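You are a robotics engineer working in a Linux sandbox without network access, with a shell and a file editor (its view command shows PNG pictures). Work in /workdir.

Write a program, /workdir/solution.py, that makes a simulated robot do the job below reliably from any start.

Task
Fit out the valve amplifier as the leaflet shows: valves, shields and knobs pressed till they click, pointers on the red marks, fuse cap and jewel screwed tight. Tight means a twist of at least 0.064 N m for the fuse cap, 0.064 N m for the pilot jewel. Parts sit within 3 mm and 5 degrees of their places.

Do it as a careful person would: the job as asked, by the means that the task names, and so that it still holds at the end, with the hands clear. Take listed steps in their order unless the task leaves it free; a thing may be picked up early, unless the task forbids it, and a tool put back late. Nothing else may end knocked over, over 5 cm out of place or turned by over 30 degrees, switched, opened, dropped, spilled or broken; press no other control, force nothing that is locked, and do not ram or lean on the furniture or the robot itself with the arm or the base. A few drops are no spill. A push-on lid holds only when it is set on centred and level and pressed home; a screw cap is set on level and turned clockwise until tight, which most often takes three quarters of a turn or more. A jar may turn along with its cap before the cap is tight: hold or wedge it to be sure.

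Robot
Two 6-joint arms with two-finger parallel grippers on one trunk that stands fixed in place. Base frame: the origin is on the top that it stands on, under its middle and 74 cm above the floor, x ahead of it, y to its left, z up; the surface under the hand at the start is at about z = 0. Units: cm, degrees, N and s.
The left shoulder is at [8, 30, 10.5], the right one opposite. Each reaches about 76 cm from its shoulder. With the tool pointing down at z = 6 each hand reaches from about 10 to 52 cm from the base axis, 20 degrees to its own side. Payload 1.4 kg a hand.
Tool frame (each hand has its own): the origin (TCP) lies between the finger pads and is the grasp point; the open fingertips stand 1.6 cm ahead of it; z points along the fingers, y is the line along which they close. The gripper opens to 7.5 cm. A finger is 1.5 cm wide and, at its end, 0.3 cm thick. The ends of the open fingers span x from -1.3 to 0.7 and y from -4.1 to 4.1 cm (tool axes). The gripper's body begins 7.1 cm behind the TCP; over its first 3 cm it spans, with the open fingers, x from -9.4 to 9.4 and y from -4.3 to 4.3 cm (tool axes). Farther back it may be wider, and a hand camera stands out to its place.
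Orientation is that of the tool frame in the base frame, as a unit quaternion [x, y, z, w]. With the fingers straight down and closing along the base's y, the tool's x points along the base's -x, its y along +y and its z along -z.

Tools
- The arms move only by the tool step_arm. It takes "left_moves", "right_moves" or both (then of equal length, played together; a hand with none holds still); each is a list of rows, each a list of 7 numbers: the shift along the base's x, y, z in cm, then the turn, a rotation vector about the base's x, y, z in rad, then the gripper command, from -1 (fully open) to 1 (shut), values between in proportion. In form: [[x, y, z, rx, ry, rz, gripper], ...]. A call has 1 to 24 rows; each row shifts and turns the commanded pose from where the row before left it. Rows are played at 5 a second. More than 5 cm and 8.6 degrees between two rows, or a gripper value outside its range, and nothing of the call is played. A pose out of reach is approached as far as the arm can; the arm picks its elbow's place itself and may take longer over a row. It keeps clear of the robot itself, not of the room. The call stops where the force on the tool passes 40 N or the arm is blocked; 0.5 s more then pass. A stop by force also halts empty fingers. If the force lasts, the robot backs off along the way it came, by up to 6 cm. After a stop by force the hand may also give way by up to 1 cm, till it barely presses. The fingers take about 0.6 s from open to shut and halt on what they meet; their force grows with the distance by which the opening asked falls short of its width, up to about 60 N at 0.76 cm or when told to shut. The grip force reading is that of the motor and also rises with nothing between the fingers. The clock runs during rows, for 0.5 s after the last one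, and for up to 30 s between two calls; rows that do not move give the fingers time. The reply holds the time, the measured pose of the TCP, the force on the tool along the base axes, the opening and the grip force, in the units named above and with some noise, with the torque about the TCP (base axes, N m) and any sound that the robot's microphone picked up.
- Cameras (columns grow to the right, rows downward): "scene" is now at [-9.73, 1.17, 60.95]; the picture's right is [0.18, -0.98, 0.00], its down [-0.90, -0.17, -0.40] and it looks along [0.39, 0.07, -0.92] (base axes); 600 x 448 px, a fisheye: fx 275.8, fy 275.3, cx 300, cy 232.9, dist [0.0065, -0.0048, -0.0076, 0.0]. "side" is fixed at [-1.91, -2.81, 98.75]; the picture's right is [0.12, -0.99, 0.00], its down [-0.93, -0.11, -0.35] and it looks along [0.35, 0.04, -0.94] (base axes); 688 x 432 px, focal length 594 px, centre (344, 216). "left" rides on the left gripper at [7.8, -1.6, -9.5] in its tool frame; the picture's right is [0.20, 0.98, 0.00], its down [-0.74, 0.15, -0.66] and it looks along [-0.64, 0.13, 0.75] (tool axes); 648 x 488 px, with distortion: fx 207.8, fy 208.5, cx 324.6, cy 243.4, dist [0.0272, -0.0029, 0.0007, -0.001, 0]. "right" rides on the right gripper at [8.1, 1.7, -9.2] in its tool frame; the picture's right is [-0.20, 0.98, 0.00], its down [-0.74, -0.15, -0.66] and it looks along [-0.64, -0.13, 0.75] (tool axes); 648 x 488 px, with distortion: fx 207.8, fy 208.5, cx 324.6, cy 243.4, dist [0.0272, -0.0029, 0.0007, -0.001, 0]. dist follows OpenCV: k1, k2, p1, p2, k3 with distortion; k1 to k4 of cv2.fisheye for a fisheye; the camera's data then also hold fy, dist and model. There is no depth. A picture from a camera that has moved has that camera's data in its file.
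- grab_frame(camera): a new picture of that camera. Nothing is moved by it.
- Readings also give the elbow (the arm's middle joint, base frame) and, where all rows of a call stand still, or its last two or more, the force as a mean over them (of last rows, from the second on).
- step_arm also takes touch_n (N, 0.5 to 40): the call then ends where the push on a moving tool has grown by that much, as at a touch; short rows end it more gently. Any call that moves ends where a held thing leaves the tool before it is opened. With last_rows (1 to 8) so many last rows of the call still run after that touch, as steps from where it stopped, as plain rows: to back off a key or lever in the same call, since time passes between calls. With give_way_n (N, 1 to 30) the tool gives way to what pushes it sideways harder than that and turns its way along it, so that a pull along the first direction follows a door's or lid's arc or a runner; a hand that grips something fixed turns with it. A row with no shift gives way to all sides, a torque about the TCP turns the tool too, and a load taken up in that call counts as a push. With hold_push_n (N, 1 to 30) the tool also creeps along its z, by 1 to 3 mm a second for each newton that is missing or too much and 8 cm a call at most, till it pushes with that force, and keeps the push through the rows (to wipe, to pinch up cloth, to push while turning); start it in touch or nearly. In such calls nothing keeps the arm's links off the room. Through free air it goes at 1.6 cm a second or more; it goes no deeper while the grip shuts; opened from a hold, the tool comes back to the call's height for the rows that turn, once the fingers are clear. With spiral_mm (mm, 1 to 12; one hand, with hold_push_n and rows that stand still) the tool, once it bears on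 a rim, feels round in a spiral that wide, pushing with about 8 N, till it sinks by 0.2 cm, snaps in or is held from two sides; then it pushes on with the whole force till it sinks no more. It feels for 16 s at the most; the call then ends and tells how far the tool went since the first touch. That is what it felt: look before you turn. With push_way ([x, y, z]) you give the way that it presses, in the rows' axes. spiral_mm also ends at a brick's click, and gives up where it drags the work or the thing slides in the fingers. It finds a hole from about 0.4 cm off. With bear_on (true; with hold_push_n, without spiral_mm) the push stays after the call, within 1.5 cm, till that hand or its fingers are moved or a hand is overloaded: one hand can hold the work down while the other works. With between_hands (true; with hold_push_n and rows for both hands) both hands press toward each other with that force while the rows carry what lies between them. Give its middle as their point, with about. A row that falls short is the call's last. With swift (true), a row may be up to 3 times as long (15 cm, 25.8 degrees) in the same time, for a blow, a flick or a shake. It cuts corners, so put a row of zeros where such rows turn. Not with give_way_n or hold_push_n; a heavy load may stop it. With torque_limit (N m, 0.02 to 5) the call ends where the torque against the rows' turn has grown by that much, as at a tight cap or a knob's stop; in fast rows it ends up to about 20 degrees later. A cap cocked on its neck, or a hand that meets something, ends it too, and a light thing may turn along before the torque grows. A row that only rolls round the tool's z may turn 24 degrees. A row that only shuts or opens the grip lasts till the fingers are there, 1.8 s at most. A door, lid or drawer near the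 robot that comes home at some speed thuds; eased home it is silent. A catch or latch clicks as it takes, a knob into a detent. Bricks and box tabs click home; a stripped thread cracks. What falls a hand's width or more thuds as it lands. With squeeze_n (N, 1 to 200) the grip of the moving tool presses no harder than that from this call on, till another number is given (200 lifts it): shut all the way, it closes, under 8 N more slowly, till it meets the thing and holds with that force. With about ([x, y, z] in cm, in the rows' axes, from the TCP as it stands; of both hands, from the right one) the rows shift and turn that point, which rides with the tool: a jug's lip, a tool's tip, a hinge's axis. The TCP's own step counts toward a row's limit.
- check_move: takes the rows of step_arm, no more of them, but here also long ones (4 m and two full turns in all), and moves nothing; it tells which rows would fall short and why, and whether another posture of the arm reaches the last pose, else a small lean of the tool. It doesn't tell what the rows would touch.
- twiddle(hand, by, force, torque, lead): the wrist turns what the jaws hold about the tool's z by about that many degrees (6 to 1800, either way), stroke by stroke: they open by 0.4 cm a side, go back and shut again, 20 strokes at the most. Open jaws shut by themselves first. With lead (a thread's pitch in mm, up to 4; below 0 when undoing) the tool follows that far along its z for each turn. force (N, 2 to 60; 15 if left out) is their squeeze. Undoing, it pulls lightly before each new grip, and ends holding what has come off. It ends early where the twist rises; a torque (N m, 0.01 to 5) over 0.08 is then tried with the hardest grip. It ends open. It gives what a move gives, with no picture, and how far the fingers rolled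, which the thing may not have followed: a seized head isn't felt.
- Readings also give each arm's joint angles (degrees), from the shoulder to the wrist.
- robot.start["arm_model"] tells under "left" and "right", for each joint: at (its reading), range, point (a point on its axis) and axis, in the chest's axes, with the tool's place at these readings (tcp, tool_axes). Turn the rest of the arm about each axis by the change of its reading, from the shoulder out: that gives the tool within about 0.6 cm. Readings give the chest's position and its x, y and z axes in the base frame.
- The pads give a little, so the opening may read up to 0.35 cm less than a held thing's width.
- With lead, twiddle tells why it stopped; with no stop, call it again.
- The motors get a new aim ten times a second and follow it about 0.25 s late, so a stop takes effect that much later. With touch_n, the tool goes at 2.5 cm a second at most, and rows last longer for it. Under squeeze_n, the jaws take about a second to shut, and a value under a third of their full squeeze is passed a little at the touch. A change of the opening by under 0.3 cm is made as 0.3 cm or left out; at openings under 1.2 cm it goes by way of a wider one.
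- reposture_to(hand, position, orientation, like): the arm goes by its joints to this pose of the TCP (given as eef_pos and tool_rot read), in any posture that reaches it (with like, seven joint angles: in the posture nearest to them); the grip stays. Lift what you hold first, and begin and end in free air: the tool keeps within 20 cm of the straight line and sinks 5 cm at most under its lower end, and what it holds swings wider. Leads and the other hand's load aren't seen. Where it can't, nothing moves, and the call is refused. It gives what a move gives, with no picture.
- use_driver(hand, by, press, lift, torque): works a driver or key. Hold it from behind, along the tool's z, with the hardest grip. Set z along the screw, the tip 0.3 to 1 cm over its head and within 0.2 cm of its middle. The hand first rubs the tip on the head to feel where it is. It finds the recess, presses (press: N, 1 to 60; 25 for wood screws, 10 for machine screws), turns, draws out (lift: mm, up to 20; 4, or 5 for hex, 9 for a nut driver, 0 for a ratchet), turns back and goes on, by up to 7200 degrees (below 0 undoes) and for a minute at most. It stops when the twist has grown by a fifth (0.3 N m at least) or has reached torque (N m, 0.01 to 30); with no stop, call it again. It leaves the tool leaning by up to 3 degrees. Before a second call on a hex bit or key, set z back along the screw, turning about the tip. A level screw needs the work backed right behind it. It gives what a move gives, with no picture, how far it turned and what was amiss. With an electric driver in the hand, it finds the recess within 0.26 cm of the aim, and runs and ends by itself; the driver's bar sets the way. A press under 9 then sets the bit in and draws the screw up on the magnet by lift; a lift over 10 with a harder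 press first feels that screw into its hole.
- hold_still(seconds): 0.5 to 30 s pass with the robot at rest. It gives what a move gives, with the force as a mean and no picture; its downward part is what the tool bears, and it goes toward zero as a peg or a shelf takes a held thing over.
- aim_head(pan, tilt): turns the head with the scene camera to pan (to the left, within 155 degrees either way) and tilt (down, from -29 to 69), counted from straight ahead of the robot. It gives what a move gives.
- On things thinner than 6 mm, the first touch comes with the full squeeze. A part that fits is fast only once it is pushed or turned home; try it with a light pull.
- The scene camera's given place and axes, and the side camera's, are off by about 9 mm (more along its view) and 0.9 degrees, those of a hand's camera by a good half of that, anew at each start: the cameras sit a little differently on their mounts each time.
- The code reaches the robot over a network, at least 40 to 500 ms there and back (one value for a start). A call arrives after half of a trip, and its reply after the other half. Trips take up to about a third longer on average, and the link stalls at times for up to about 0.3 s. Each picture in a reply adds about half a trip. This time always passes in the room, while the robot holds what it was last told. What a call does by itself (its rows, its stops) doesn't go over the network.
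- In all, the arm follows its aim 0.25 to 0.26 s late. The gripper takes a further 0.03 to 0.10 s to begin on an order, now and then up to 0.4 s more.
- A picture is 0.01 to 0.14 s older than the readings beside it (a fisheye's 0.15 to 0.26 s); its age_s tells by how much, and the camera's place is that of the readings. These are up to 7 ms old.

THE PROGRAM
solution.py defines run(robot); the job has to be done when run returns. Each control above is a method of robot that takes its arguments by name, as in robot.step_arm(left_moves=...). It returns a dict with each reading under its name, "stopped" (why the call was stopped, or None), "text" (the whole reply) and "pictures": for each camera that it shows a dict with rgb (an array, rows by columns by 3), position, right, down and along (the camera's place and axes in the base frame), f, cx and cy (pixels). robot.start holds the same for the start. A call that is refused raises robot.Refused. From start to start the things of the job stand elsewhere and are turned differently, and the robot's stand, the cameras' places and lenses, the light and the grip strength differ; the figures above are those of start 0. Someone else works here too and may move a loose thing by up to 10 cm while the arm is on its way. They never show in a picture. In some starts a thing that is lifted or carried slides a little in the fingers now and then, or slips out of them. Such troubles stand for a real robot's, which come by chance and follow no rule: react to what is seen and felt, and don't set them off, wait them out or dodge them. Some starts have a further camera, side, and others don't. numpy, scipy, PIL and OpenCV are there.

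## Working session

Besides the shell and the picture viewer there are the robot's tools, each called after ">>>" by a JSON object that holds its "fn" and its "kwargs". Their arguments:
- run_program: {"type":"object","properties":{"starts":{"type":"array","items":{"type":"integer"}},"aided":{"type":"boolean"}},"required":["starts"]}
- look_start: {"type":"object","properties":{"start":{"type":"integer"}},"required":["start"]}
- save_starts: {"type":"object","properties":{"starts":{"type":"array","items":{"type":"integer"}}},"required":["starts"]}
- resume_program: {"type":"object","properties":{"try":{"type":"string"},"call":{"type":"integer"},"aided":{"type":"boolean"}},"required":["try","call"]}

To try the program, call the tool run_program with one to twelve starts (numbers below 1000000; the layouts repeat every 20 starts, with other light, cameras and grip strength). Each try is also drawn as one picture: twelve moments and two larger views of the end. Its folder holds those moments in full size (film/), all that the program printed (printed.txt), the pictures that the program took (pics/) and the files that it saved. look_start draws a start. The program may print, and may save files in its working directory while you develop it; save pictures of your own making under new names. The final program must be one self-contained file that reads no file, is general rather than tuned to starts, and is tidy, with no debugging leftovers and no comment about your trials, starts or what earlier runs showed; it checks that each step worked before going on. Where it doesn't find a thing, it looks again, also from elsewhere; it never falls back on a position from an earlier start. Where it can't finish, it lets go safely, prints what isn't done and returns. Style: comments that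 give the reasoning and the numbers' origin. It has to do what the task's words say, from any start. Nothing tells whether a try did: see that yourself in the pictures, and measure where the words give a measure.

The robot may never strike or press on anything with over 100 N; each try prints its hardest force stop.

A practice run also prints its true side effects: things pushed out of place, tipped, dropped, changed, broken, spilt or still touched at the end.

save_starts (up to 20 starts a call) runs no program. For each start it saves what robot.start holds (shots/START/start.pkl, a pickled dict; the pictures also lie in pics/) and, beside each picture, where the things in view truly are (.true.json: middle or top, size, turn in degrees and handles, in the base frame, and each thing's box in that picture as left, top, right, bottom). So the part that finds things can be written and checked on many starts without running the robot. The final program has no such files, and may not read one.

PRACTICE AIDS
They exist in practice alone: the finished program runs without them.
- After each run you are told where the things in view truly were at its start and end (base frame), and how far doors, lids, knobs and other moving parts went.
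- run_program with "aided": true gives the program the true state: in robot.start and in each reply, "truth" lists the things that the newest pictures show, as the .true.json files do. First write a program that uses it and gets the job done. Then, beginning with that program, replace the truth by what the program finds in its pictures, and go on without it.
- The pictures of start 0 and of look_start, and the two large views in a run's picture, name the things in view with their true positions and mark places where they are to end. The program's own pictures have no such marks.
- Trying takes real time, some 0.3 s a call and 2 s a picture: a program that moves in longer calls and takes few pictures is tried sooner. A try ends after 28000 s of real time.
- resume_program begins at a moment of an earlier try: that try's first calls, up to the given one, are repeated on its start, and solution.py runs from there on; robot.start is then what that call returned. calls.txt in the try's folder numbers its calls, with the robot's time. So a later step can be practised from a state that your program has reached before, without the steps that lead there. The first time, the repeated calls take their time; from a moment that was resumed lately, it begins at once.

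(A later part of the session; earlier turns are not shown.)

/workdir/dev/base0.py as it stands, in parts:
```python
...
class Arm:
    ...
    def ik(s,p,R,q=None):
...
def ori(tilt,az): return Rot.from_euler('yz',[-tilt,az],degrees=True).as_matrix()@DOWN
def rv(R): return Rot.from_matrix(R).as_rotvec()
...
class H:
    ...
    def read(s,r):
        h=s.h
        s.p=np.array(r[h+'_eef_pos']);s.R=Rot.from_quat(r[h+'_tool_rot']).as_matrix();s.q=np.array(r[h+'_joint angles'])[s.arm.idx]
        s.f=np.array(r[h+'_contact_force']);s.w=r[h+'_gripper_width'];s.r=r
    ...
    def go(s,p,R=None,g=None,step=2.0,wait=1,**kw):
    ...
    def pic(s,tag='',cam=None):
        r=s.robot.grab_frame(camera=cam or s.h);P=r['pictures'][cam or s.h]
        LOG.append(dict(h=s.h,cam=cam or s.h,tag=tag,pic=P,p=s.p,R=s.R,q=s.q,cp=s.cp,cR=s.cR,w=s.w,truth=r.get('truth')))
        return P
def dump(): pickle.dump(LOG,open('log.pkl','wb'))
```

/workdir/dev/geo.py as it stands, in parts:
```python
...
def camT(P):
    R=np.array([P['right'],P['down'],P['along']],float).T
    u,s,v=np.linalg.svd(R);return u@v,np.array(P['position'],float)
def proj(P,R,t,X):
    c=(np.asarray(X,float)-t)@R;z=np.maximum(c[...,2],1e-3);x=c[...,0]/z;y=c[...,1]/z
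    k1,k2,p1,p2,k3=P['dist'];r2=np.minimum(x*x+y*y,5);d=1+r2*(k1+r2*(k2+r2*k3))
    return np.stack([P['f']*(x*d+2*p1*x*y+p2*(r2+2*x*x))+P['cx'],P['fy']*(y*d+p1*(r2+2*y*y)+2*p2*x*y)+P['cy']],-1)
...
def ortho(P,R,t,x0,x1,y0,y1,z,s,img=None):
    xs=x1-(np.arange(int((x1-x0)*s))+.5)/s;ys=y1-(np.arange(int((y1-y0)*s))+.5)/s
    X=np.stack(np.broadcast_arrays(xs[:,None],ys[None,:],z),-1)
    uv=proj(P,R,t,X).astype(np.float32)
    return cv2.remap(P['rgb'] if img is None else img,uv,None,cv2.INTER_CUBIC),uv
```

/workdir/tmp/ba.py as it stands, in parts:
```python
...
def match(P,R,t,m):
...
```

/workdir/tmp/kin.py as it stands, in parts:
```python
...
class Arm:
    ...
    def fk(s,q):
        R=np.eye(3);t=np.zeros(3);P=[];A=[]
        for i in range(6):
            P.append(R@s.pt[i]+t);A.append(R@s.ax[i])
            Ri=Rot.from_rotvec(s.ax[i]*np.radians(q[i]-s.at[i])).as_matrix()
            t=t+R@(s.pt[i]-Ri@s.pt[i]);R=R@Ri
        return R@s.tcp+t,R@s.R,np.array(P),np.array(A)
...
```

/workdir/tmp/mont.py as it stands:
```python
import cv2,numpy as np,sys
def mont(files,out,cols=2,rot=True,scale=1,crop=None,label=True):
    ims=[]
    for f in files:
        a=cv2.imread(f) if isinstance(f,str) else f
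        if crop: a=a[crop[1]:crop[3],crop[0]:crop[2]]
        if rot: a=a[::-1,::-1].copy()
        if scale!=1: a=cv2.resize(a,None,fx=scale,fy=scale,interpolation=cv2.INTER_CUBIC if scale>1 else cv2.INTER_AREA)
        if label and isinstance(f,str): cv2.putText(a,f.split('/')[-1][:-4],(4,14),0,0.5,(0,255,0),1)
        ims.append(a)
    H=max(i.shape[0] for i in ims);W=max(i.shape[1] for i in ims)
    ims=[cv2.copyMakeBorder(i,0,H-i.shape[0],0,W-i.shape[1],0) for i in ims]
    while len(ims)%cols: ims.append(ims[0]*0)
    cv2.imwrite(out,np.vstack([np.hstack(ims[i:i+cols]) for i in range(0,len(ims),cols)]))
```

View /workdir/tmp/b.png

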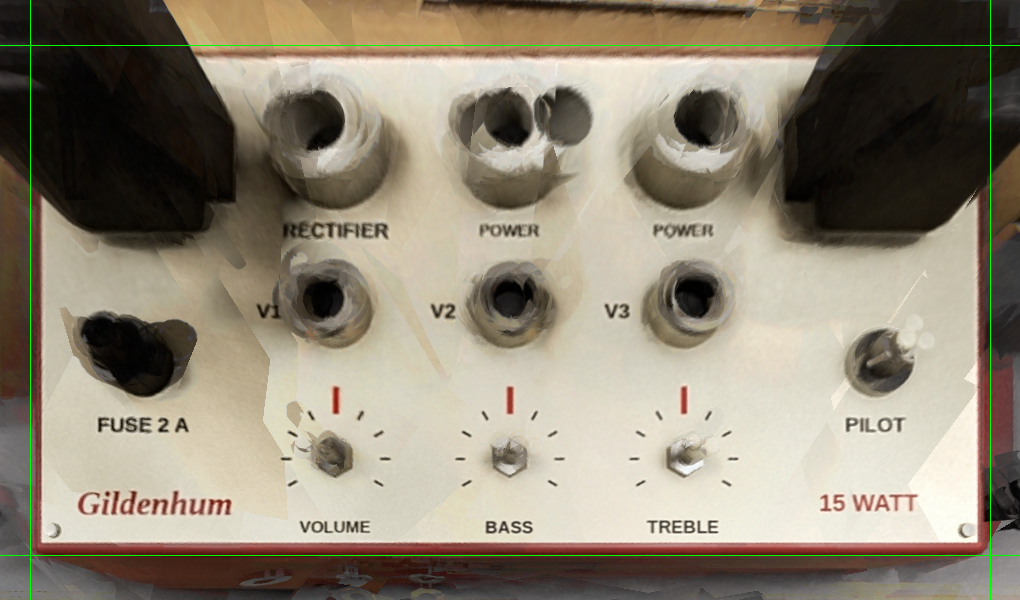

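```bash
cd /workdir; cat > tmp/id.py <<'E'
import sys,re;sys.path.insert(0,'dev')
from geo import *
from kin import Arm
L=pickle.load(open('runs/004_start6/log.pkl','rb'));PC=pickle.load(open('tmp/pc2.pkl','rb'))
st=pickle.load(open('shots/6/start.pkl','rb'))
lines=open('runs/004_start6/printed.txt').read().splitlines()
F=[np.array(re.search(r'f \[(.*?)\]',l).group(1).split(),float) for l in lines if ' err ' in l]
print(len(F),len(L))
for h in('left','right'):
    a=Arm(st,h);A=[];B=[];DQ={}
    for i,l in enumerate(L[:48]):
        if i<2 or l['h']!=h: continue
        p,R,P,Ax=a.fk(l['q']);J=np.vstack([np.cross(Ax,p-P).T/100,Ax.T])
        dq=np.linalg.solve(J,np.r_[(l['cp']-l['p'])/100,Rot.from_matrix(l['cR']@l['R'].T).as_rotvec()]);DQ[i]=dq
        A.append((np.linalg.inv(J.T)*dq)[:3]);B.append(-F[i])
    A=np.vstack(A);B=np.concatenate(B);k=np.linalg.lstsq(A,B,rcond=None)[0];print(h,'kp',k,'res',np.std(A@k-B),np.std(B))
    print(' dq deg std',np.degrees(np.std(list(DQ.values()),0)),'max',np.degrees(np.abs(list(DQ.values())).max(0)),'mean',np.degrees(np.mean(list(DQ.values()),0)))
    ids=[i for i in PC if L[i]['h']==h]
    def rows(i,mode):
        l=L[i];R0,t0=camT(l['pic']);p,R,P,Ax=a.fk(l['q'])
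        J=np.vstack([np.cross(Ax,t0-P).T,Ax.T*57.3])*np.pi/180
        M=np.zeros((6,6));M[:3,:3]=R;M[3:,3:]=R
        cols=[J,M];pr=[1.5]*6+[.4]*3+[.4]*3
        if mode>0:
            com=p-R[:,2]*11;ms=[(P[1]+P[2])/2,(P[2]+P[3])/2,com];mm=[1.5,1,1.2]
            tq=np.array([sum(m*9.8*np.cross(c-P[j],[0,0,-1])@Ax[j]/100 for k,(m,c) in enumerate(zip(mm,ms)) if k+1>=min(j,3)) for j in range(6)])
            cols.append(J*tq);pr+=[.5]*6
        if mode>1:
            cols.append(J*np.tanh(DQ[i]/np.radians(.2)));pr+=[.5]*6
        if mode>2:
            cols.append(J*np.radians(l['q']-[0,20,80,70,90,0]));pr+=[1]*6
        R1,t1=PC[i]
        return np.hstack(cols),np.r_[t1+[32.5,2,6.52]-t0,np.degrees(Rot.from_matrix(R1@R0.T).as_rotvec())],np.array(pr)
    for mode in range(4):
        rr=[rows(i,mode) for i in ids];w=np.array([10]*3+[4]*3);pr=rr[0][2]
        A=np.vstack([r[0]*w[:,None] for r in rr]+[np.diag(1/pr)]);b=np.concatenate([r[1]*w for r in rr]+[0*pr])
        x=np.linalg.lstsq(A,b,rcond=None)[0];e=np.array([r[1]-r[0]@x for r in rr])
        print(' mode',mode,'res',e.std(0),'\n    ',x)
E
python3 tmp/id.py
```

```text
48 49
left kp [35.54 56.64 11.69  5.15 32.71  1.72] res 1.517444239109915 2.3549943996938785
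 dq deg std [0.29 0.57 0.56 0.44 0.63 0.47] max [0.9  1.06 1.2  0.75 1.75 0.9 ] mean [ 0.    0.07 -0.1  -0.    0.15  0.02]
 mode 0 res [0.1  0.13 0.11 0.32 0.17 0.12] 
     [ 0.43 -0.33  0.41 -1.03  0.58 -1.73  0.96 -0.13  0.15 -0.18 -0.17  0.12]
 mode 1 res [0.07 0.13 0.06 0.28 0.19 0.12] 
     [ 0.52 -1.13  0.01 -0.87  0.74 -1.64  0.92 -0.11  0.2  -0.07  0.04  0.11  0.    0.12  0.09  0.34  0.04 -0.02]
 mode 2 res [0.07 0.13 0.05 0.27 0.17 0.08] 
     [ 0.59 -1.11  0.42 -0.89  0.77 -1.6   0.9  -0.09  0.18 -0.04 -0.03  0.11  0.    0.13 -0.    0.32  0.03 -0.   -0.09 -0.09  0.02 -0.04 -0.1   0.01]
 mode 3 res [0.06 0.11 0.05 0.27 0.16 0.12] 
     [ 0.39 -1.62  0.48 -0.61  0.76 -1.66  0.86 -0.1   0.29 -0.05 -0.15  0.11 -0.    0.21 -0.07  0.29 -0.13 -0.   -0.15 -0.09 -0.   -0.05 -0.11 -0.02  0.34 -0.36  0.37 -0.01 -0.2   0.15]
right kp [ 55.38  28.76  22.08 -12.6   35.58 -16.28] res 1.6090025442296256 2.408913168696827
 dq deg std [0.37 0.68 0.6  0.41 0.33 0.46] max [0.78 1.07 1.14 0.74 0.74 0.89] mean [ 0.17 -0.12  0.11 -0.03  0.21  0.2 ]
 mode 0 res [0.07 0.12 0.1  0.2  0.16 0.16] 
     [-0.57  1.31 -0.39  1.47  0.71 -1.25 -0.23  0.3  -0.32 -0.05 -0.51 -0.16]
 mode 1 res [0.07 0.09 0.08 0.17 0.09 0.17] 
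     [-0.48  1.04 -2.99  1.65  0.82 -1.17 -0.25  0.28 -0.22 -0.04 -0.34 -0.15  0.    0.03  0.6   0.19 -0.1  -0.03]
 mode 2 res [0.06 0.08 0.07 0.16 0.09 0.11] 
     [-0.39  1.17 -2.63  1.73  0.9  -1.18 -0.23  0.27 -0.2  -0.05 -0.37 -0.15  0.    0.02  0.49  0.22 -0.2  -0.02 -0.16 -0.04  0.05 -0.02 -0.11  0.02]
 mode 3 res [0.06 0.07 0.06 0.15 0.08 0.17] 
     [-0.11  0.66 -2.25  1.37  0.88 -1.14 -0.24  0.25 -0.34 -0.02 -0.26 -0.14  0.    0.09  0.47  0.24  0.   -0.02 -0.15 -0.05  0.04 -0.01 -0.12  0.03 -0.31 -0.67 -0.24 -0.06  0.4  -0.03]
```

```bash
cd /workdir; cat > tmp/f.py <<'E'
import sys;sys.path.insert(0,'dev')
from geo import *
L=pickle.load(open('runs/004_start6/log.pkl','rb'))
ims=[]
for i in (13,46,44,34,47,45):
    l=L[i];P=l['pic'];a=P['rgb'][200:390,190:490][...,::-1]
    a=cv2.resize((255*(a/255.)**.5).astype(np.uint8),None,fx=1.6,fy=1.6,interpolation=cv2.INTER_CUBIC)
    R,t=camT(P)
    for s in(-1,1):
        for x in(-1.3,-.3,.7):
            u=proj(P,R,t,l['p']+l['R']@[x,s*l['w']/2,1.6]);cv2.circle(a,tuple(((u-[190,200]+.5)*1.6).astype(int)),1,(0,255,0),-1)
    ims.append(a)
mont(ims,'tmp/b.png',3)
E
python3 tmp/f.py
```

```text
(no output)
```

View /workdir/tmp/b.png

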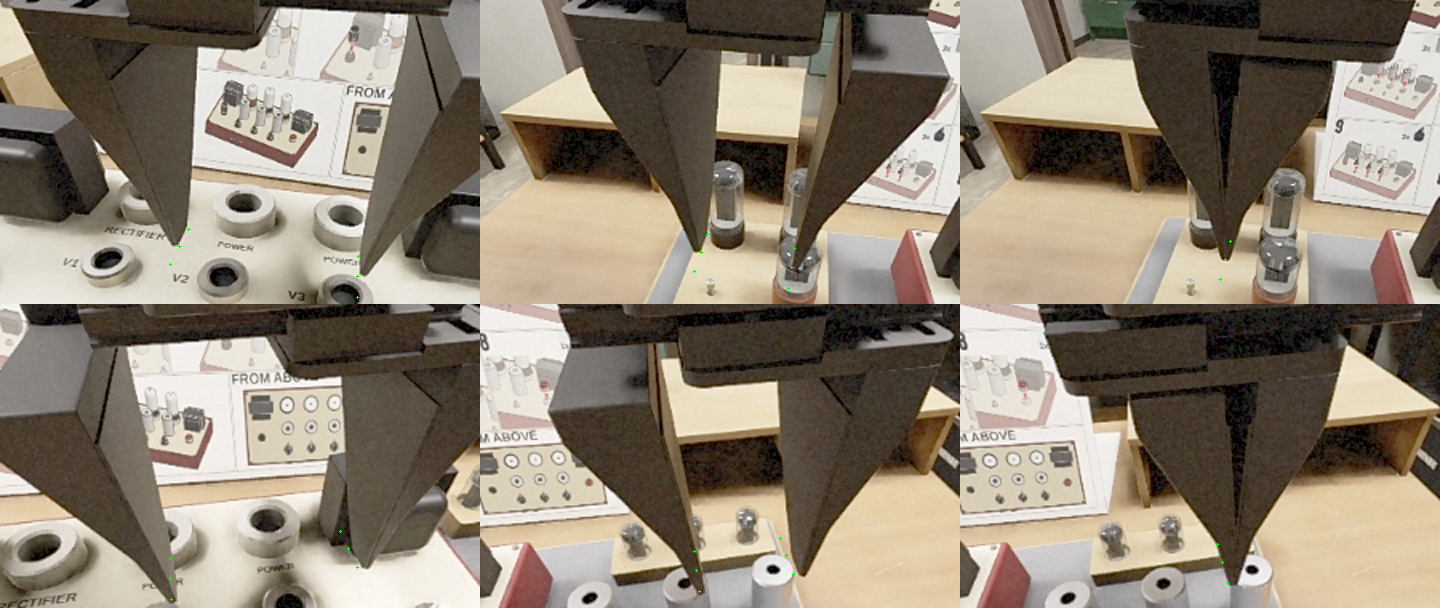

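```bash
cd /workdir; cat > dev/s2.py <<'E'
REC=[]
def run(robot):
    import builtins
    out=open('out.txt','w');pr=builtins.print
    builtins.print=lambda *a:pr(*a,file=out)
    L,R=H(robot,'left'),H(robot,'right')
    L.go([36,29.5,16],ori(10,0));R.go([36,-29.5,15],ori(10,0))
    L.go([30,12,15],ori(10,-30))
    def rec(tag,h=L):
        r=h.r;REC.append(dict(tag=tag,cp=h.cp.copy(),cR=h.cR.copy(),p=h.p,R=h.R,q=h.q,f=h.f,m=np.array(r[h.h+'_moment']),text=r['text'],t=r['clock']))
    p0=np.array([30,8,14.]);R0=ori(20,-40)
    r=robot.reposture_to(hand='left',position=list(p0),orientation=list(Rot.from_matrix(R0).as_quat()));L.read(r);L.cp,L.cR=p0,R0;rec('rep')
    q0=L.arm.ik(p0,R0,L.q)
    for k in list(range(0,10))+list(range(10,-10,-1))+list(range(-10,1)):
        p,Rr=L.arm.fk(q0+k*0.2*np.array([1,-1,1,1,1,1]))[:2];L.go(p,Rr,wait=2);rec('ramp')
    for amp in (1.6,1.2):
        L.go(p0+[1,1,1],R0);L.go(p0,R0,wait=2);rec('pre')
        rows=[];p1,R1=p0,R0;n=16
        for k in range(n+1):
            p,Rr=L.arm.fk(q0+amp*(1-k/n)*(-1)**(k//2)*np.array([.6,-1,1,1,1,1]))[:2]
            rows.append([*(p-p1),*rv(Rr@R1.T),-1]);p1,R1=p,Rr
        L.read(robot.step_arm(left_moves=rows+[[0]*6+[-1]]*2));rec('dither')
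    # side views of the left gripper, and of the right one
    for g in (-1,0,1):
        L.go([31,5,10],ori(5,-45),g=g,wait=5);L.pic('own')
        if g==-1:
            R.go([28,-14,15],ori(20,45));R.go([25,-6,12],ori(25,50))
        R.go(R.cp,g=g,wait=5);R.pic('side')
    R.go([28,-16,15],ori(20,45),g=-1)
    # press on the panel, tilted and upright
    for pp,o in (([30.5,-7,8.6],ori(30,-50)),([30.5,11.3,8.6],ori(0,-35))):
        L.go(np.array(pp)+[0,0,4],o,g=1);L.go(pp,o,wait=2);L.pic('press0')
        for k in range(9):
            L.go(L.cp+[0,0,-.4],wait=3);rec('press')
            if L.r['stopped']:break
        L.pic('press1')
        L.go(np.array(pp)+[0,0,4])
    L.go(np.array(pp)+[0,0,1],wait=2);rec('t0')
    L.read(robot.step_arm(left_moves=[[0,0,-.3,0,0,0,1]]*10,touch_n=4));rec('touch')
    L.read(robot.step_arm(left_moves=[[0,0,0,0,0,0,1]]*3));rec('still')
    L.read(robot.step_arm(left_moves=[[0,0,0,0,0,0,1]]*10,hold_push_n=15));rec('hold')
    L.read(robot.step_arm(left_moves=[[0,0,0,0,0,0,1]]*3));rec('still')
    L.read(robot.step_arm(left_moves=[[0,0,1,0,0,0,1]]*3));rec('up')
    dump();pickle.dump(REC,open('rec.pkl','wb'));out.close()
E
cat dev/base0.py dev/s2.py > solution.py
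```

```text
(no output)
```

>>> {"fn": "run_program", "kwargs": {"starts": [6]}}

```text
start 6: the program ran to its end; ended at 136 s after 100 calls; force stops 0; side effects: none; picture: runs/005_start6/film.png
truly, at the start (base frame, cm): amplifier chassis middle [32.5, 2.0, 6.4], turned -90.0 degrees; mains fuse middle [34.5, 33.0, 2.7], turned -90.0 degrees; rectifier valve middle [34.5, 26.5, 5.6], turned -90.0 degrees; power valve middle [41.0, 33.0, 6.3], turned -90.0 degrees; power valve middle [41.0, 26.5, 6.3], turned -90.0 degrees; preamp valve middle [41.5, -21.5, 3.8], turned -90.0 degrees; preamp valve middle [41.5, -26.5, 3.8], turned -90.0 degrees; preamp valve middle [41.5, -31.5, 3.8], turned -90.0 degrees; valve shield middle [34.0, -19.5, 4.0], turned -90.0 degrees; valve shield middle [34.0, -25.7, 4.0], turned -90.0 degrees; valve shield middle [34.0, -31.9, 4.0], turned -90.0 degrees; fuse cap middle [26.8, 32.0, 2.5], turned -90.0 degrees; pilot jewel middle [26.8, 25.5, 2.1], turned -90.0 degrees; pointer knob middle [27.0, -19.1, 2.2], turned -55.0 degrees; pointer knob middle [26.9, -25.6, 2.2], turned -140.0 degrees; pointer knob middle [27.0, -31.5, 2.2], turned -75.0 degrees
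truly, at the end (base frame, cm): amplifier chassis middle [32.5, 2.0, 6.4], turned -90.0 degrees; mains fuse middle [34.5, 33.0, 2.7], turned -90.0 degrees; rectifier valve middle [34.5, 26.5, 5.6], turned -90.0 degrees; power valve middle [41.0, 33.0, 6.3], turned -90.0 degrees; power valve middle [41.0, 26.5, 6.3], turned -90.0 degrees; preamp valve middle [41.5, -21.5, 3.8], turned -90.0 degrees; preamp valve middle [41.5, -26.5, 3.8], turned -90.0 degrees; preamp valve middle [41.5, -31.5, 3.8], turned -90.0 degrees; valve shield middle [34.0, -19.5, 4.0], turned -90.0 degrees; valve shield middle [34.0, -25.7, 4.0], turned -90.0 degrees; valve shield middle [34.0, -31.9, 4.0], turned -90.0 degrees; fuse cap middle [26.8, 32.0, 2.5], turned -90.0 degrees; pilot jewel middle [26.8, 25.5, 2.1], turned -90.0 degrees; pointer knob middle [27.0, -19.1, 2.2], turned -55.0 degrees; pointer knob middle [26.9, -25.6, 2.2], turned -140.0 degrees; pointer knob middle [27.0, -31.5, 2.2], turned -75.0 degrees
```

```bash
cd /workdir; cat > tmp/an.py <<'E'
import sys,re;sys.path.insert(0,'dev')
from geo import *
from kin import Arm
st=pickle.load(open('shots/6/start.pkl','rb'));a=Arm(st,'left')
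REC=pickle.load(open('runs/005_start6/rec.pkl','rb'))
q0=a.ik(REC[0]['cp'],REC[0]['cR'],REC[0]['q']);A=[];B=[]
for k,r in enumerate(REC):
    qc=a.ik(r['cp'],r['cR'],r['q']);p,R,P,Ax=a.fk(r['q']);J=np.vstack([np.cross(Ax,p-P).T/100,Ax.T])
    tau=-J.T@np.r_[r['f'],r['m']]
    if r['tag'] in('ramp','press'):A.append(np.radians(qc-r['q']));B.append(tau)
    if r['tag']!='ramp' or k%3==1: print(r['tag'][:5],round(qc[0]-q0[0],1),'qc-q',(qc-r['q']).round(1),'tau',tau.round(1),'p-cp',r['p']-r['cp'],'f',r['f'])
A=np.array(A);B=np.array(B)
for j in range(6): c=np.polyfit(A[:,j],B[:,j],1);print(j,c,np.std(np.polyval(c,A[:,j])-B[:,j]).round(2),end=' | ')
print()
for r in REC[:1]+REC[-5:]: print(r['tag'],r['t'],[l for l in r['text'].splitlines() if not re.match(r'(left_|right_|clock|chest|head)',l)])
L=pickle.load(open('runs/005_start6/log.pkl','rb'))
mont([l['pic']['rgb'][100:440,100:540,::-1].copy() for l in (L[1],L[5])],'tmp/b.png',2,scale=1.5)
E
python3 tmp/an.py
```

```text
rep 0.0 qc-q [ 0.2 -1.   0.6 -0.6  0.4 -0.2] tau [ 0.2  0.2  1.3  1.  -0.  -0. ] p-cp [ 0.05 -0.05 -0.23] f [ 3.5 -2.5  1.5]
ramp 0.0 qc-q [ 0.1 -1.   0.6 -0.6  0.4 -0.3] tau [ 0.2  0.2  1.   0.7 -0.  -0. ] p-cp [ 0.01 -0.09 -0.23] f [ 2.5 -1.7  1.1]
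ramp 0.6 qc-q [ 0.2 -0.7  0.3  0.   0.7  0.3] tau [ 0.  -0.1  0.1  0.2  0.   0. ] p-cp [ 0.08 -0.18 -0.19] f [ 0.5 -0.4 -0.2]
ramp 1.2 qc-q [ 0.5 -0.6  0.5  0.5  0.8  0.5] tau [ 0.3  0.3  1.1  0.9 -0.1  0.1] p-cp [ 0.38 -0.24 -0.03] f [ 3.  -1.5  1. ]
ramp 1.8 qc-q [ 0.3 -0.2  0.   0.8  0.7  0.4] tau [ 0.4  0.1  1.   0.9 -0.2  0.1] p-cp [ 0.24 -0.28 -0.08] f [ 3.5 -1.4  0.6]
ramp 1.6 qc-q [ 0.  -0.1 -0.3  0.1  0.1 -0.1] tau [-0.  -0.1 -0.3 -0.2  0.  -0. ] p-cp [-0.04  0.02 -0.2 ] f [-0.8  0.5 -0.3]
ramp 1.0 qc-q [-0.4  0.3 -0.5 -0.3 -0.5 -0.6] tau [-0.2 -0.3 -0.9 -0.7  0.1 -0.1] p-cp [-0.29  0.15 -0.09] f [-2.3  1.1 -1.2]
ramp 0.4 qc-q [-0.4  0.6 -0.8 -0.3 -0.6 -0.3] tau [-0.4 -0.3 -1.  -0.7  0.2 -0.1] p-cp [-0.36  0.28 -0.08] f [-2.8  0.9 -1.2]
ramp -0.2 qc-q [-0.3  0.3 -0.5 -0.6 -0.6 -0.4] tau [ 0.  -0.3 -1.  -0.7 -0.  -0. ] p-cp [-0.35  0.29 -0.17] f [-2.   1.8 -1.2]
ramp -0.8 qc-q [-0.1  0.2 -0.4 -0.3 -0.5 -0.3] tau [-0.   0.1 -0.6 -0.6 -0.  -0. ] p-cp [-0.15  0.25 -0.11] f [-1.9  1.4  0. ]
ramp -1.4 qc-q [-0.3  0.3 -0.3 -0.5 -0.7 -0.6] tau [ 0.  -0.3 -1.2 -0.9 -0.1 -0. ] p-cp [-0.28  0.19 -0.04] f [-2.6  2.2 -1.4]
ramp -2.0 qc-q [-0.2  0.5 -0.5 -0.3 -0.6 -0.5] tau [-0.2 -0.2 -1.3 -1.1  0.  -0.1] p-cp [-0.24  0.25 -0.04] f [-3.6  2.2 -1.1]
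ramp -1.4 qc-q [ 0.2 -0.1  0.   0.3  0.   0.2] tau [-0.   0.2  0.7  0.5 -0.   0. ] p-cp [ 0.2  -0.02  0.02] f [ 1.2 -1.2  0.9]
ramp -0.8 qc-q [ 0.4 -0.6  0.5  0.3  0.5  0.7] tau [ 0.1  0.2  0.9  0.7 -0.   0.1] p-cp [ 0.41 -0.12 -0.08] f [ 2.3 -1.3  0.8]
ramp -0.2 qc-q [ 0.4 -0.6  0.3  0.3  0.7  0.4] tau [ 0.   0.2  0.8  0.6 -0.   0.1] p-cp [ 0.27 -0.16 -0.12] f [ 1.8 -1.3  0.8]
pre -0.0 qc-q [ 0.1 -0.7  0.9 -0.7  0.5  0.4] tau [ 0.2  0.3  1.2  0.9 -0.1  0.1] p-cp [ 0.09 -0.09  0.04] f [ 3.2 -1.8  1.6]
dithe 0.0 qc-q [ 0.  -0.  -0.1 -0.1  0.1 -0. ] tau [ 0.2 -0.  -0.3 -0.2 -0.1  0. ] p-cp [-0.04  0.05 -0.05] f [-0.3  1.1 -0.3]
pre -0.0 qc-q [ 0.4 -0.   0.4 -0.3  0.4  0.5] tau [ 0.3  0.4  0.3 -0.1 -0.1  0.1] p-cp [0.12 0.07 0.21] f [0.3 1.  1.5]
dithe 0.0 qc-q [-0.1 -0.2  0.1 -0.1 -0.1  0.1] tau [-0.   0.4  0.7  0.4  0.  -0. ] p-cp [ 0.03 -0.05 -0.05] f [ 0.9 -1.   1.4]
press 14.6 qc-q [ 1.5 -0.4  2.5 -5.3  0.   0.8] tau [ 0.5  0.4  1.1  0.8 -0.1  0. ] p-cp [0.45 1.48 0.41] f [ 2.9 -2.1  0.8]
press 14.6 qc-q [ 1.5 -0.3  3.2 -6.1  0.   0.8] tau [ 0.8  0.5  1.1  0.8 -0.3  0.1] p-cp [0.45 1.48 0.81] f [ 3.3 -1.4  1. ]
press 14.6 qc-q [ 1.5 -0.1  3.9 -7.   0.   0.8] tau [ 0.   0.2  1.1  0.9  0.  -0. ] p-cp [0.44 1.48 1.2 ] f [ 2.3 -3.1  0.4]
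press 14.6 qc-q [ 1.5  0.   4.6 -7.8  0.   0.8] tau [ 0.4  0.4  0.9  0.6 -0.1  0. ] p-cp [0.44 1.48 1.6 ] f [ 2.1 -1.4  1. ]
press 14.6 qc-q [ 1.5  0.2  5.3 -8.6  0.   0.8] tau [ 0.4  0.2  1.   0.7 -0.1 -0. ] p-cp [0.44 1.48 2.  ] f [ 2.5 -2.1  0.5]
press 14.6 qc-q [ 1.5  0.4  5.9 -9.5  0.   0.8] tau [ 0.2  0.1  0.9  0.8  0.  -0. ] p-cp [0.43 1.48 2.4 ] f [ 2.2 -2.5  0.1]
press 14.6 qc-q [  1.5   0.7   6.5 -10.3   0.    0.8] tau [ 0.6  0.1  0.8  0.7 -0.2 -0. ] p-cp [0.43 1.48 2.8 ] f [ 2.7 -1.5  0.2]
press 14.6 qc-q [  1.5   0.9   7.1 -11.2   0.    0.8] tau [ 0.6  0.1  0.7  0.6 -0.2  0. ] p-cp [0.43 1.49 3.2 ] f [ 2.7 -1.4  0.1]
press 14.6 qc-q [  1.5   1.2   7.7 -12.    0.    0.8] tau [ 0.4  0.   0.8  0.7 -0.1 -0. ] p-cp [0.42 1.49 3.6 ] f [ 2.5 -2.2  0. ]
press -5.6 qc-q [ 1.6 -0.9  1.1 -2.6 -0.3  0.6] tau [ 0.   0.6  0.4 -0.1 -0.  -0.1] p-cp [0.06 1.13 0.15] f [ 0.  -0.2  2.1]
press -5.6 qc-q [ 1.5 -0.7  1.4 -3.1 -0.3  0.6] tau [-0.1  1.3  1.4  0.3  0.  -0. ] p-cp [0.06 1.1  0.4 ] f [ 1.3 -1.5  4.2]
press -5.6 qc-q [ 1.6 -0.6  2.2 -3.9 -0.3  0.6] tau [-0.3  1.9  2.2  0.5  0.2 -0.1] p-cp [0.07 1.1  0.79] f [ 2.3 -2.9  6.4]
press -5.6 qc-q [ 1.5 -0.5  2.9 -4.7 -0.3  0.6] tau [ 0.2  2.9  3.3  0.7 -0.1 -0. ] p-cp [0.05 1.06 1.17] f [ 4.5 -2.6  9.8]
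press -5.6 qc-q [ 1.5  0.6  2.5 -4.4 -0.2  0.7] tau [-0.   2.9  2.7  0.  -0.  -0. ] p-cp [0.03 1.1  1.53] f [ 2.  -1.5 10.2]
press -5.6 qc-q [ 1.5  1.1  2.8 -5.  -0.2  0.7] tau [-0.1  3.6  3.3 -0.   0.  -0. ] p-cp [0.03 1.11 1.91] f [ 2.1 -2.  12.9]
press -5.6 qc-q [ 1.4  1.3  3.5 -5.7 -0.2  0.6] tau [-0.1  4.7  4.6  0.3  0.1 -0.1] p-cp [0.02 1.09 2.3 ] f [ 3.6 -3.2 16.5]
press -5.6 qc-q [ 1.5  1.6  3.9 -6.5 -0.2  0.7] tau [-0.4  4.9  4.4 -0.1  0.2 -0.1] p-cp [0.04 1.12 2.68] f [ 2.  -3.1 17.5]
press -5.6 qc-q [ 1.5  2.3  4.1 -6.8 -0.2  0.7] tau [-0.3  5.4  4.7 -0.2  0.1 -0.1] p-cp [0.01 1.08 3.08] f [ 2.1 -2.8 19.2]
t0 -5.6 qc-q [ 1.6 -0.4  0.9 -2.5 -0.2  1. ] tau [-0.1  0.  -0.5 -0.5  0.  -0. ] p-cp [0.06 1.18 0.31] f [-1.9  1.1  0.2]
touch -5.6 qc-q [ 1.6 -0.9 -2.4  1.3 -0.2  0.9] tau [-0.3 -0.1 -0.6 -0.4  0.2 -0.1] p-cp [ 0.06  1.14 -1.38] f [-2.5  0.4 -0.3]
still -5.6 qc-q [ 1.6 -0.9 -2.4  1.3 -0.2  0.9] tau [-0.1 -0.3 -0.7 -0.4  0.1 -0. ] p-cp [ 0.07  1.14 -1.38] f [-1.7  0.7 -0.9]
hold -5.6 qc-q [ 1.6  0.6 -4.3  3.3 -0.2  0.9] tau [-0.3  4.2  3.8 -0.1  0.1 -0.1] p-cp [ 0.07  1.13 -1.49] f [ 1.9 -2.7 15. ]
still -5.6 qc-q [ 1.6  0.6 -4.3  3.3 -0.2  0.9] tau [-0.3  4.2  4.1  0.2  0.1 -0. ] p-cp [ 0.06  1.13 -1.49] f [ 2.8 -3.2 14.9]
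up -5.6 qc-q [ 1.6  0.3 -1.9  0.2 -0.2  0.9] tau [-0.3 -0.3 -1.5 -1.1  0.1 -0. ] p-cp [-0.07  1.24 -0.55] f [-4.5  2.1 -0.8]
0 [ 7.91 -0.02] 0.24 | 1 [50.62  0.48] 1.16 | 2 [20.71  0.21] 1.19 | 3 [-2.65  0.07] 0.62 | 4 [-4.55 -0.01] 0.1 | 5 [ 2.72 -0.02] 0.05 | 
rep 6.7 []
touch 129.7 ["left joints allow a turn about the tool's z of: [120.0, -120.0]", "stopped in row 8 (left hand): the force on the tool changed by as much as was asked; the commanded pose now lies on the row's line, as far along as the tool got"]
still 130.9 ["left joints allow a turn about the tool's z of: [120.0, -120.0]"]
hold 133.6 ["left joints allow a turn about the tool's z of: [120.0, -120.0]"]
still 134.9 ["left joints allow a turn about the tool's z of: [120.0, -120.0]"]
up 136.1 ["left joints allow a turn about the tool's z of: [120.0, -120.0]"]
```

View /workdir/tmp/b.png

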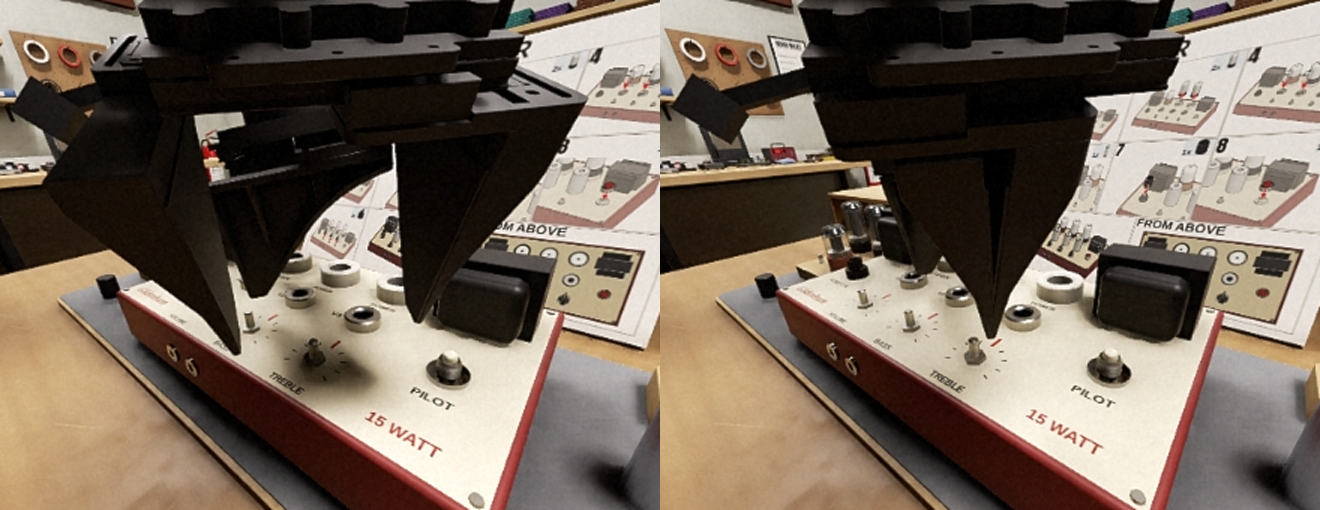

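```bash
cd /workdir; cat > tmp/an2.py <<'E'
import sys,re;sys.path.insert(0,'dev')
from geo import *
from kin import Arm
st=pickle.load(open('shots/6/start.pkl','rb'));a=Arm(st,'left')
REC=pickle.load(open('runs/005_start6/rec.pkl','rb'))
P=[r for r in REC if r['tag']=='press']
print([l for l in P[0]['text'].splitlines() if not re.match(r'(left_|clock|chest|head)',l)])
# stiffness from the second press (constant offset fitted)
A=[];B=[]
off=P[9]['p']-P[9]['cp']
for r in P[9:]:
    qc=a.ik(r['cp']+[0.06,1.13,0.15],r['cR'],r['q']);p,R,Pt,Ax=a.fk(r['q']);J=np.vstack([np.cross(Ax,p-Pt).T/100,Ax.T])
    A.append(qc-r['q']);B.append(-J.T@np.r_[r['f'],r['m']])
A=np.radians(A);B=np.array(B)
for j in (1,2,3): print(j,np.polyfit(A[:,j],B[:,j],1))
print(np.degrees(A[:,3]),B[:,3])
R_=[r for r in REC if r['tag']=='ramp'];A=[];B=[]
for r in R_:
    qc=a.ik(r['cp'],r['cR'],r['q']);p,R,Pt,Ax=a.fk(r['q']);J=np.vstack([np.cross(Ax,p-Pt).T/100,Ax.T])
    A.append(qc-r['q']);B.append(-J.T@np.r_[r['f'],r['m']])
A=np.radians(A);B=np.array(B)
print([ (np.polyfit(A[:,j],B[:,j],1)[0].round(1),np.corrcoef(A[:,j],B[:,j])[0,1].round(2)) for j in range(6)])
print(np.linalg.lstsq(A,B,rcond=None)[0].T.round(0))
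E
python3 tmp/an2.py; grep -n REACH runs/005_start6/out.txt | head -5;  sed -n 49,60p runs/005_start6/out.txt
```

```text
['left hand out of reach, approached as far as the arm can: row 1 (row 1: the arm would meet the other arm; short by 0.4 cm and 0.0 degrees)', 'right_eef_pos: [27.59, -16.32, 14.49]', 'right_tool_rot: [-0.381, 0.91, 0.065, 0.148]', 'right_contact_force: [-0.7, -0.4, -1.4]', 'right_moment: [0.02, -0.05, 0.07]', 'right_gripper_width: 7.5', 'right_grip_force: 0.1', 'right_joint angles: [31.6, -10.8, 0.0, 109.4, 63.3, 85.3, -13.2]', 'right_elbow: [3.51, -31.5, 36.4]', "left joints allow a turn about the tool's z of: [0.0, -110.0]"]
1 [78.29  4.4 ]
2 [79.8  -2.88]
3 [3.5  0.44]
[-2.72 -3.2  -3.98 -4.85 -4.53 -5.1  -5.87 -6.64 -6.9 ] [-0.11  0.27  0.52  0.69  0.02 -0.04  0.27 -0.12 -0.19]
[(np.float64(23.1), np.float64(0.59)), (np.float64(-30.1), np.float64(-0.83)), (np.float64(118.6), np.float64(0.89)), (np.float64(75.8), np.float64(0.78)), (np.float64(-4.2), np.float64(-0.41)), (np.float64(6.8), np.float64(0.76))]
[[  3. -14.   3.   2.  -9.   8.]
 [ 20.   2.  21.   9.   7. -14.]
 [ 32. -24.  32.  32.  31. -21.]
 [ 14. -27.  14.  26.  20.  -6.]
 [ -4.   6.  -1.  -2.   6.  -4.]
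 [ -6.  -4.   0.   3.  -2.   6.]]
58:left [30.5 -7.  12.6] err [ 0.6   2.93 -1.41] [5.57 2.91 1.97] f [ 3.7 -0.6 -0.5] w 0.0  REACH
59:left [30.5 -7.   8.6] err [0.45 1.48 0.  ] [2.88 1.45 0.76] f [ 2.   1.1 -0.1] w 0.0  REACH
60:left [30.5 -7.   8.2] err [0.45 1.48 0.41] [2.88 1.45 0.76] f [ 2.9 -2.1  0.8] w 0.0  REACH
61:left [30.5 -7.   7.8] err [0.45 1.48 0.81] [2.88 1.45 0.76] f [ 3.3 -1.4  1. ] w 0.0  REACH
62:left [30.5 -7.   7.4] err [0.44 1.48 1.2 ] [2.88 1.45 0.76] f [ 2.3 -3.1  0.4] w 0.0  REACH
left [31.  5. 10.] err [0.05 0.37 0.14] [-0.14 -0.76  0.78] f [-3.3  3.1 -2.2] w 7.5  
right [ 28. -14.  15.] err [ 0.1  -0.31 -0.1 ] [-0.41  0.81 -0.61] f [2.9 1.4 2.2] w 7.5  
right [25. -6. 12.] err [-0.05 -0.06  0.42] [0.39 0.03 0.3 ] f [ 0.9 -1.7  1.9] w 7.5  
right [25. -6. 12.] err [-0.06 -0.06  0.41] [0.39 0.03 0.3 ] f [ 0.8 -1.1  2. ] w 7.5  
left [31.  5. 10.] err [0.04 0.33 0.06] [-0.   -0.45  0.67] f [-2.2  2.3 -1.7] w 3.8  
right [25. -6. 12.] err [-0.09 -0.05  0.38] [ 0.47 -0.03  0.04] f [ 1.6 -1.3  1.7] w 3.8  
left [31.  5. 10.] err [0.07 0.26 0.06] [-0.05 -0.55  0.67] f [-3.2  3.7 -2. ] w 0.0  
right [25. -6. 12.] err [-0.1  -0.05  0.33] [0.41 0.09 0.  ] f [ 0.7 -0.5  0.4] w 0.0  
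right [ 28. -16.  15.] err [ 0.02  0.03 -0.65] [-0.29  0.57 -0.  ] f [ 2.6 -0.1 -1. ] w 7.5  
left [30.5 -7.  12.6] err [ 0.6   2.93 -1.41] [5.57 2.91 1.97] f [ 3.7 -0.6 -0.5] w 0.0  REACH
left [30.5 -7.   8.6] err [0.45 1.48 0.  ] [2.88 1.45 0.76] f [ 2.   1.1 -0.1] w 0.0  REACH
left [30.5 -7.   8.2] err [0.45 1.48 0.41] [2.88 1.45 0.76] f [ 2.9 -2.1  0.8] w 0.0  REACH
```

```bash
cd /workdir
cat > tmp/mk.py <<'E'
import sys;sys.path.insert(0,'dev')
from geo import *
import zlib,base64
L=pickle.load(open('runs/004_start6/log.pkl','rb'));PC=pickle.load(open('tmp/pc2.pkl','rb'))
S=16;SS=3
words={'RECTIFIER':(2.3,5.8,.4,1.95),'POWER':(2.3,0,.35,1.15),'POWER2':(2.3,-5.8,.35,1.15),'V1':(-.4,8.05,.4,.55),'V2':(-.4,2.25,.4,.55),'V3':(-.4,-3.55,.4,.55),
'FUSE':(-4.17,12.2,.4,1.7),'PILOT':(-4.17,-12.2,.4,1.15),'Gild':(-6.8,11.85,.55,2.75),'WATT':(-6.8,-11.95,.42,1.8),'VOL':(-7.57,5.8,.33,1.3),'BASS':(-7.57,0,.33,.95),'TREB':(-7.57,-5.8,.33,1.3)}
K=[];W=[]
for i in PC:
    P=L[i]['pic'];o,uv=ortho(P,*PC[i],-8,3,-15,15,0,S*SS)
    g=np.gradient(uv,axis=(0,1));J=np.stack([g[0],g[1]],-1)[::8,::8];w=cv2.resize(np.linalg.svd(J,compute_uv=False)[...,1],o.shape[1::-1])
    ok=(uv[...,0]>4)&(uv[...,0]<643)&(uv[...,1]>4)&(uv[...,1]<483)
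    g=o[...,1].astype(np.float32);bg=cv2.morphologyEx(cv2.GaussianBlur(g,(0,0),2),cv2.MORPH_CLOSE,np.ones((23,23),np.uint8))
    K.append(1-g/(bg+1));W.append(cv2.erode((w*ok*(bg>120)).astype(np.float32),np.ones((9,9),np.uint8)))
K=np.array(K);W=np.array(W);ix=np.argsort(-W,0)[:5];M=np.median(np.take_along_axis(K,ix,0),0)
M=cv2.resize(M,None,fx=1/SS,fy=1/SS,interpolation=cv2.INTER_AREA)
xs=3-(np.arange(M.shape[0])+.5)/S;ys=15-(np.arange(M.shape[1])+.5)/S;X,Y=np.meshgrid(xs,ys,indexing='ij')
T=np.zeros_like(M)
for x,y,hx,hy in words.values():
    m=(abs(X-x)<hx)&(abs(Y-y)<hy);T[m]=M[m]/np.percentile(M[m],97)
for y in(5.8,0,-5.8):
    r=np.hypot(X+5.3,Y-y);m=(r>1.3)&(r<2.5)&(X>-6.6);T[m]=M[m]/.6
Q=np.clip(np.round(T*3-.1),0,3).astype(np.uint8)
b=(Q.reshape(-1,4)<<np.array([6,4,2,0],np.uint8)).sum(1).astype(np.uint8).tobytes()
s=base64.b64encode(zlib.compress(b,9)).decode();print(Q.shape,len(s));open('tmp/print.txt','w').write(s)
cv2.imwrite('tmp/b.png',cv2.resize(255-Q*85,None,fx=2.5,fy=2.5,interpolation=cv2.INTER_NEAREST))
E
python3 tmp/mk.py
```

```text
(176, 480) 2120
```

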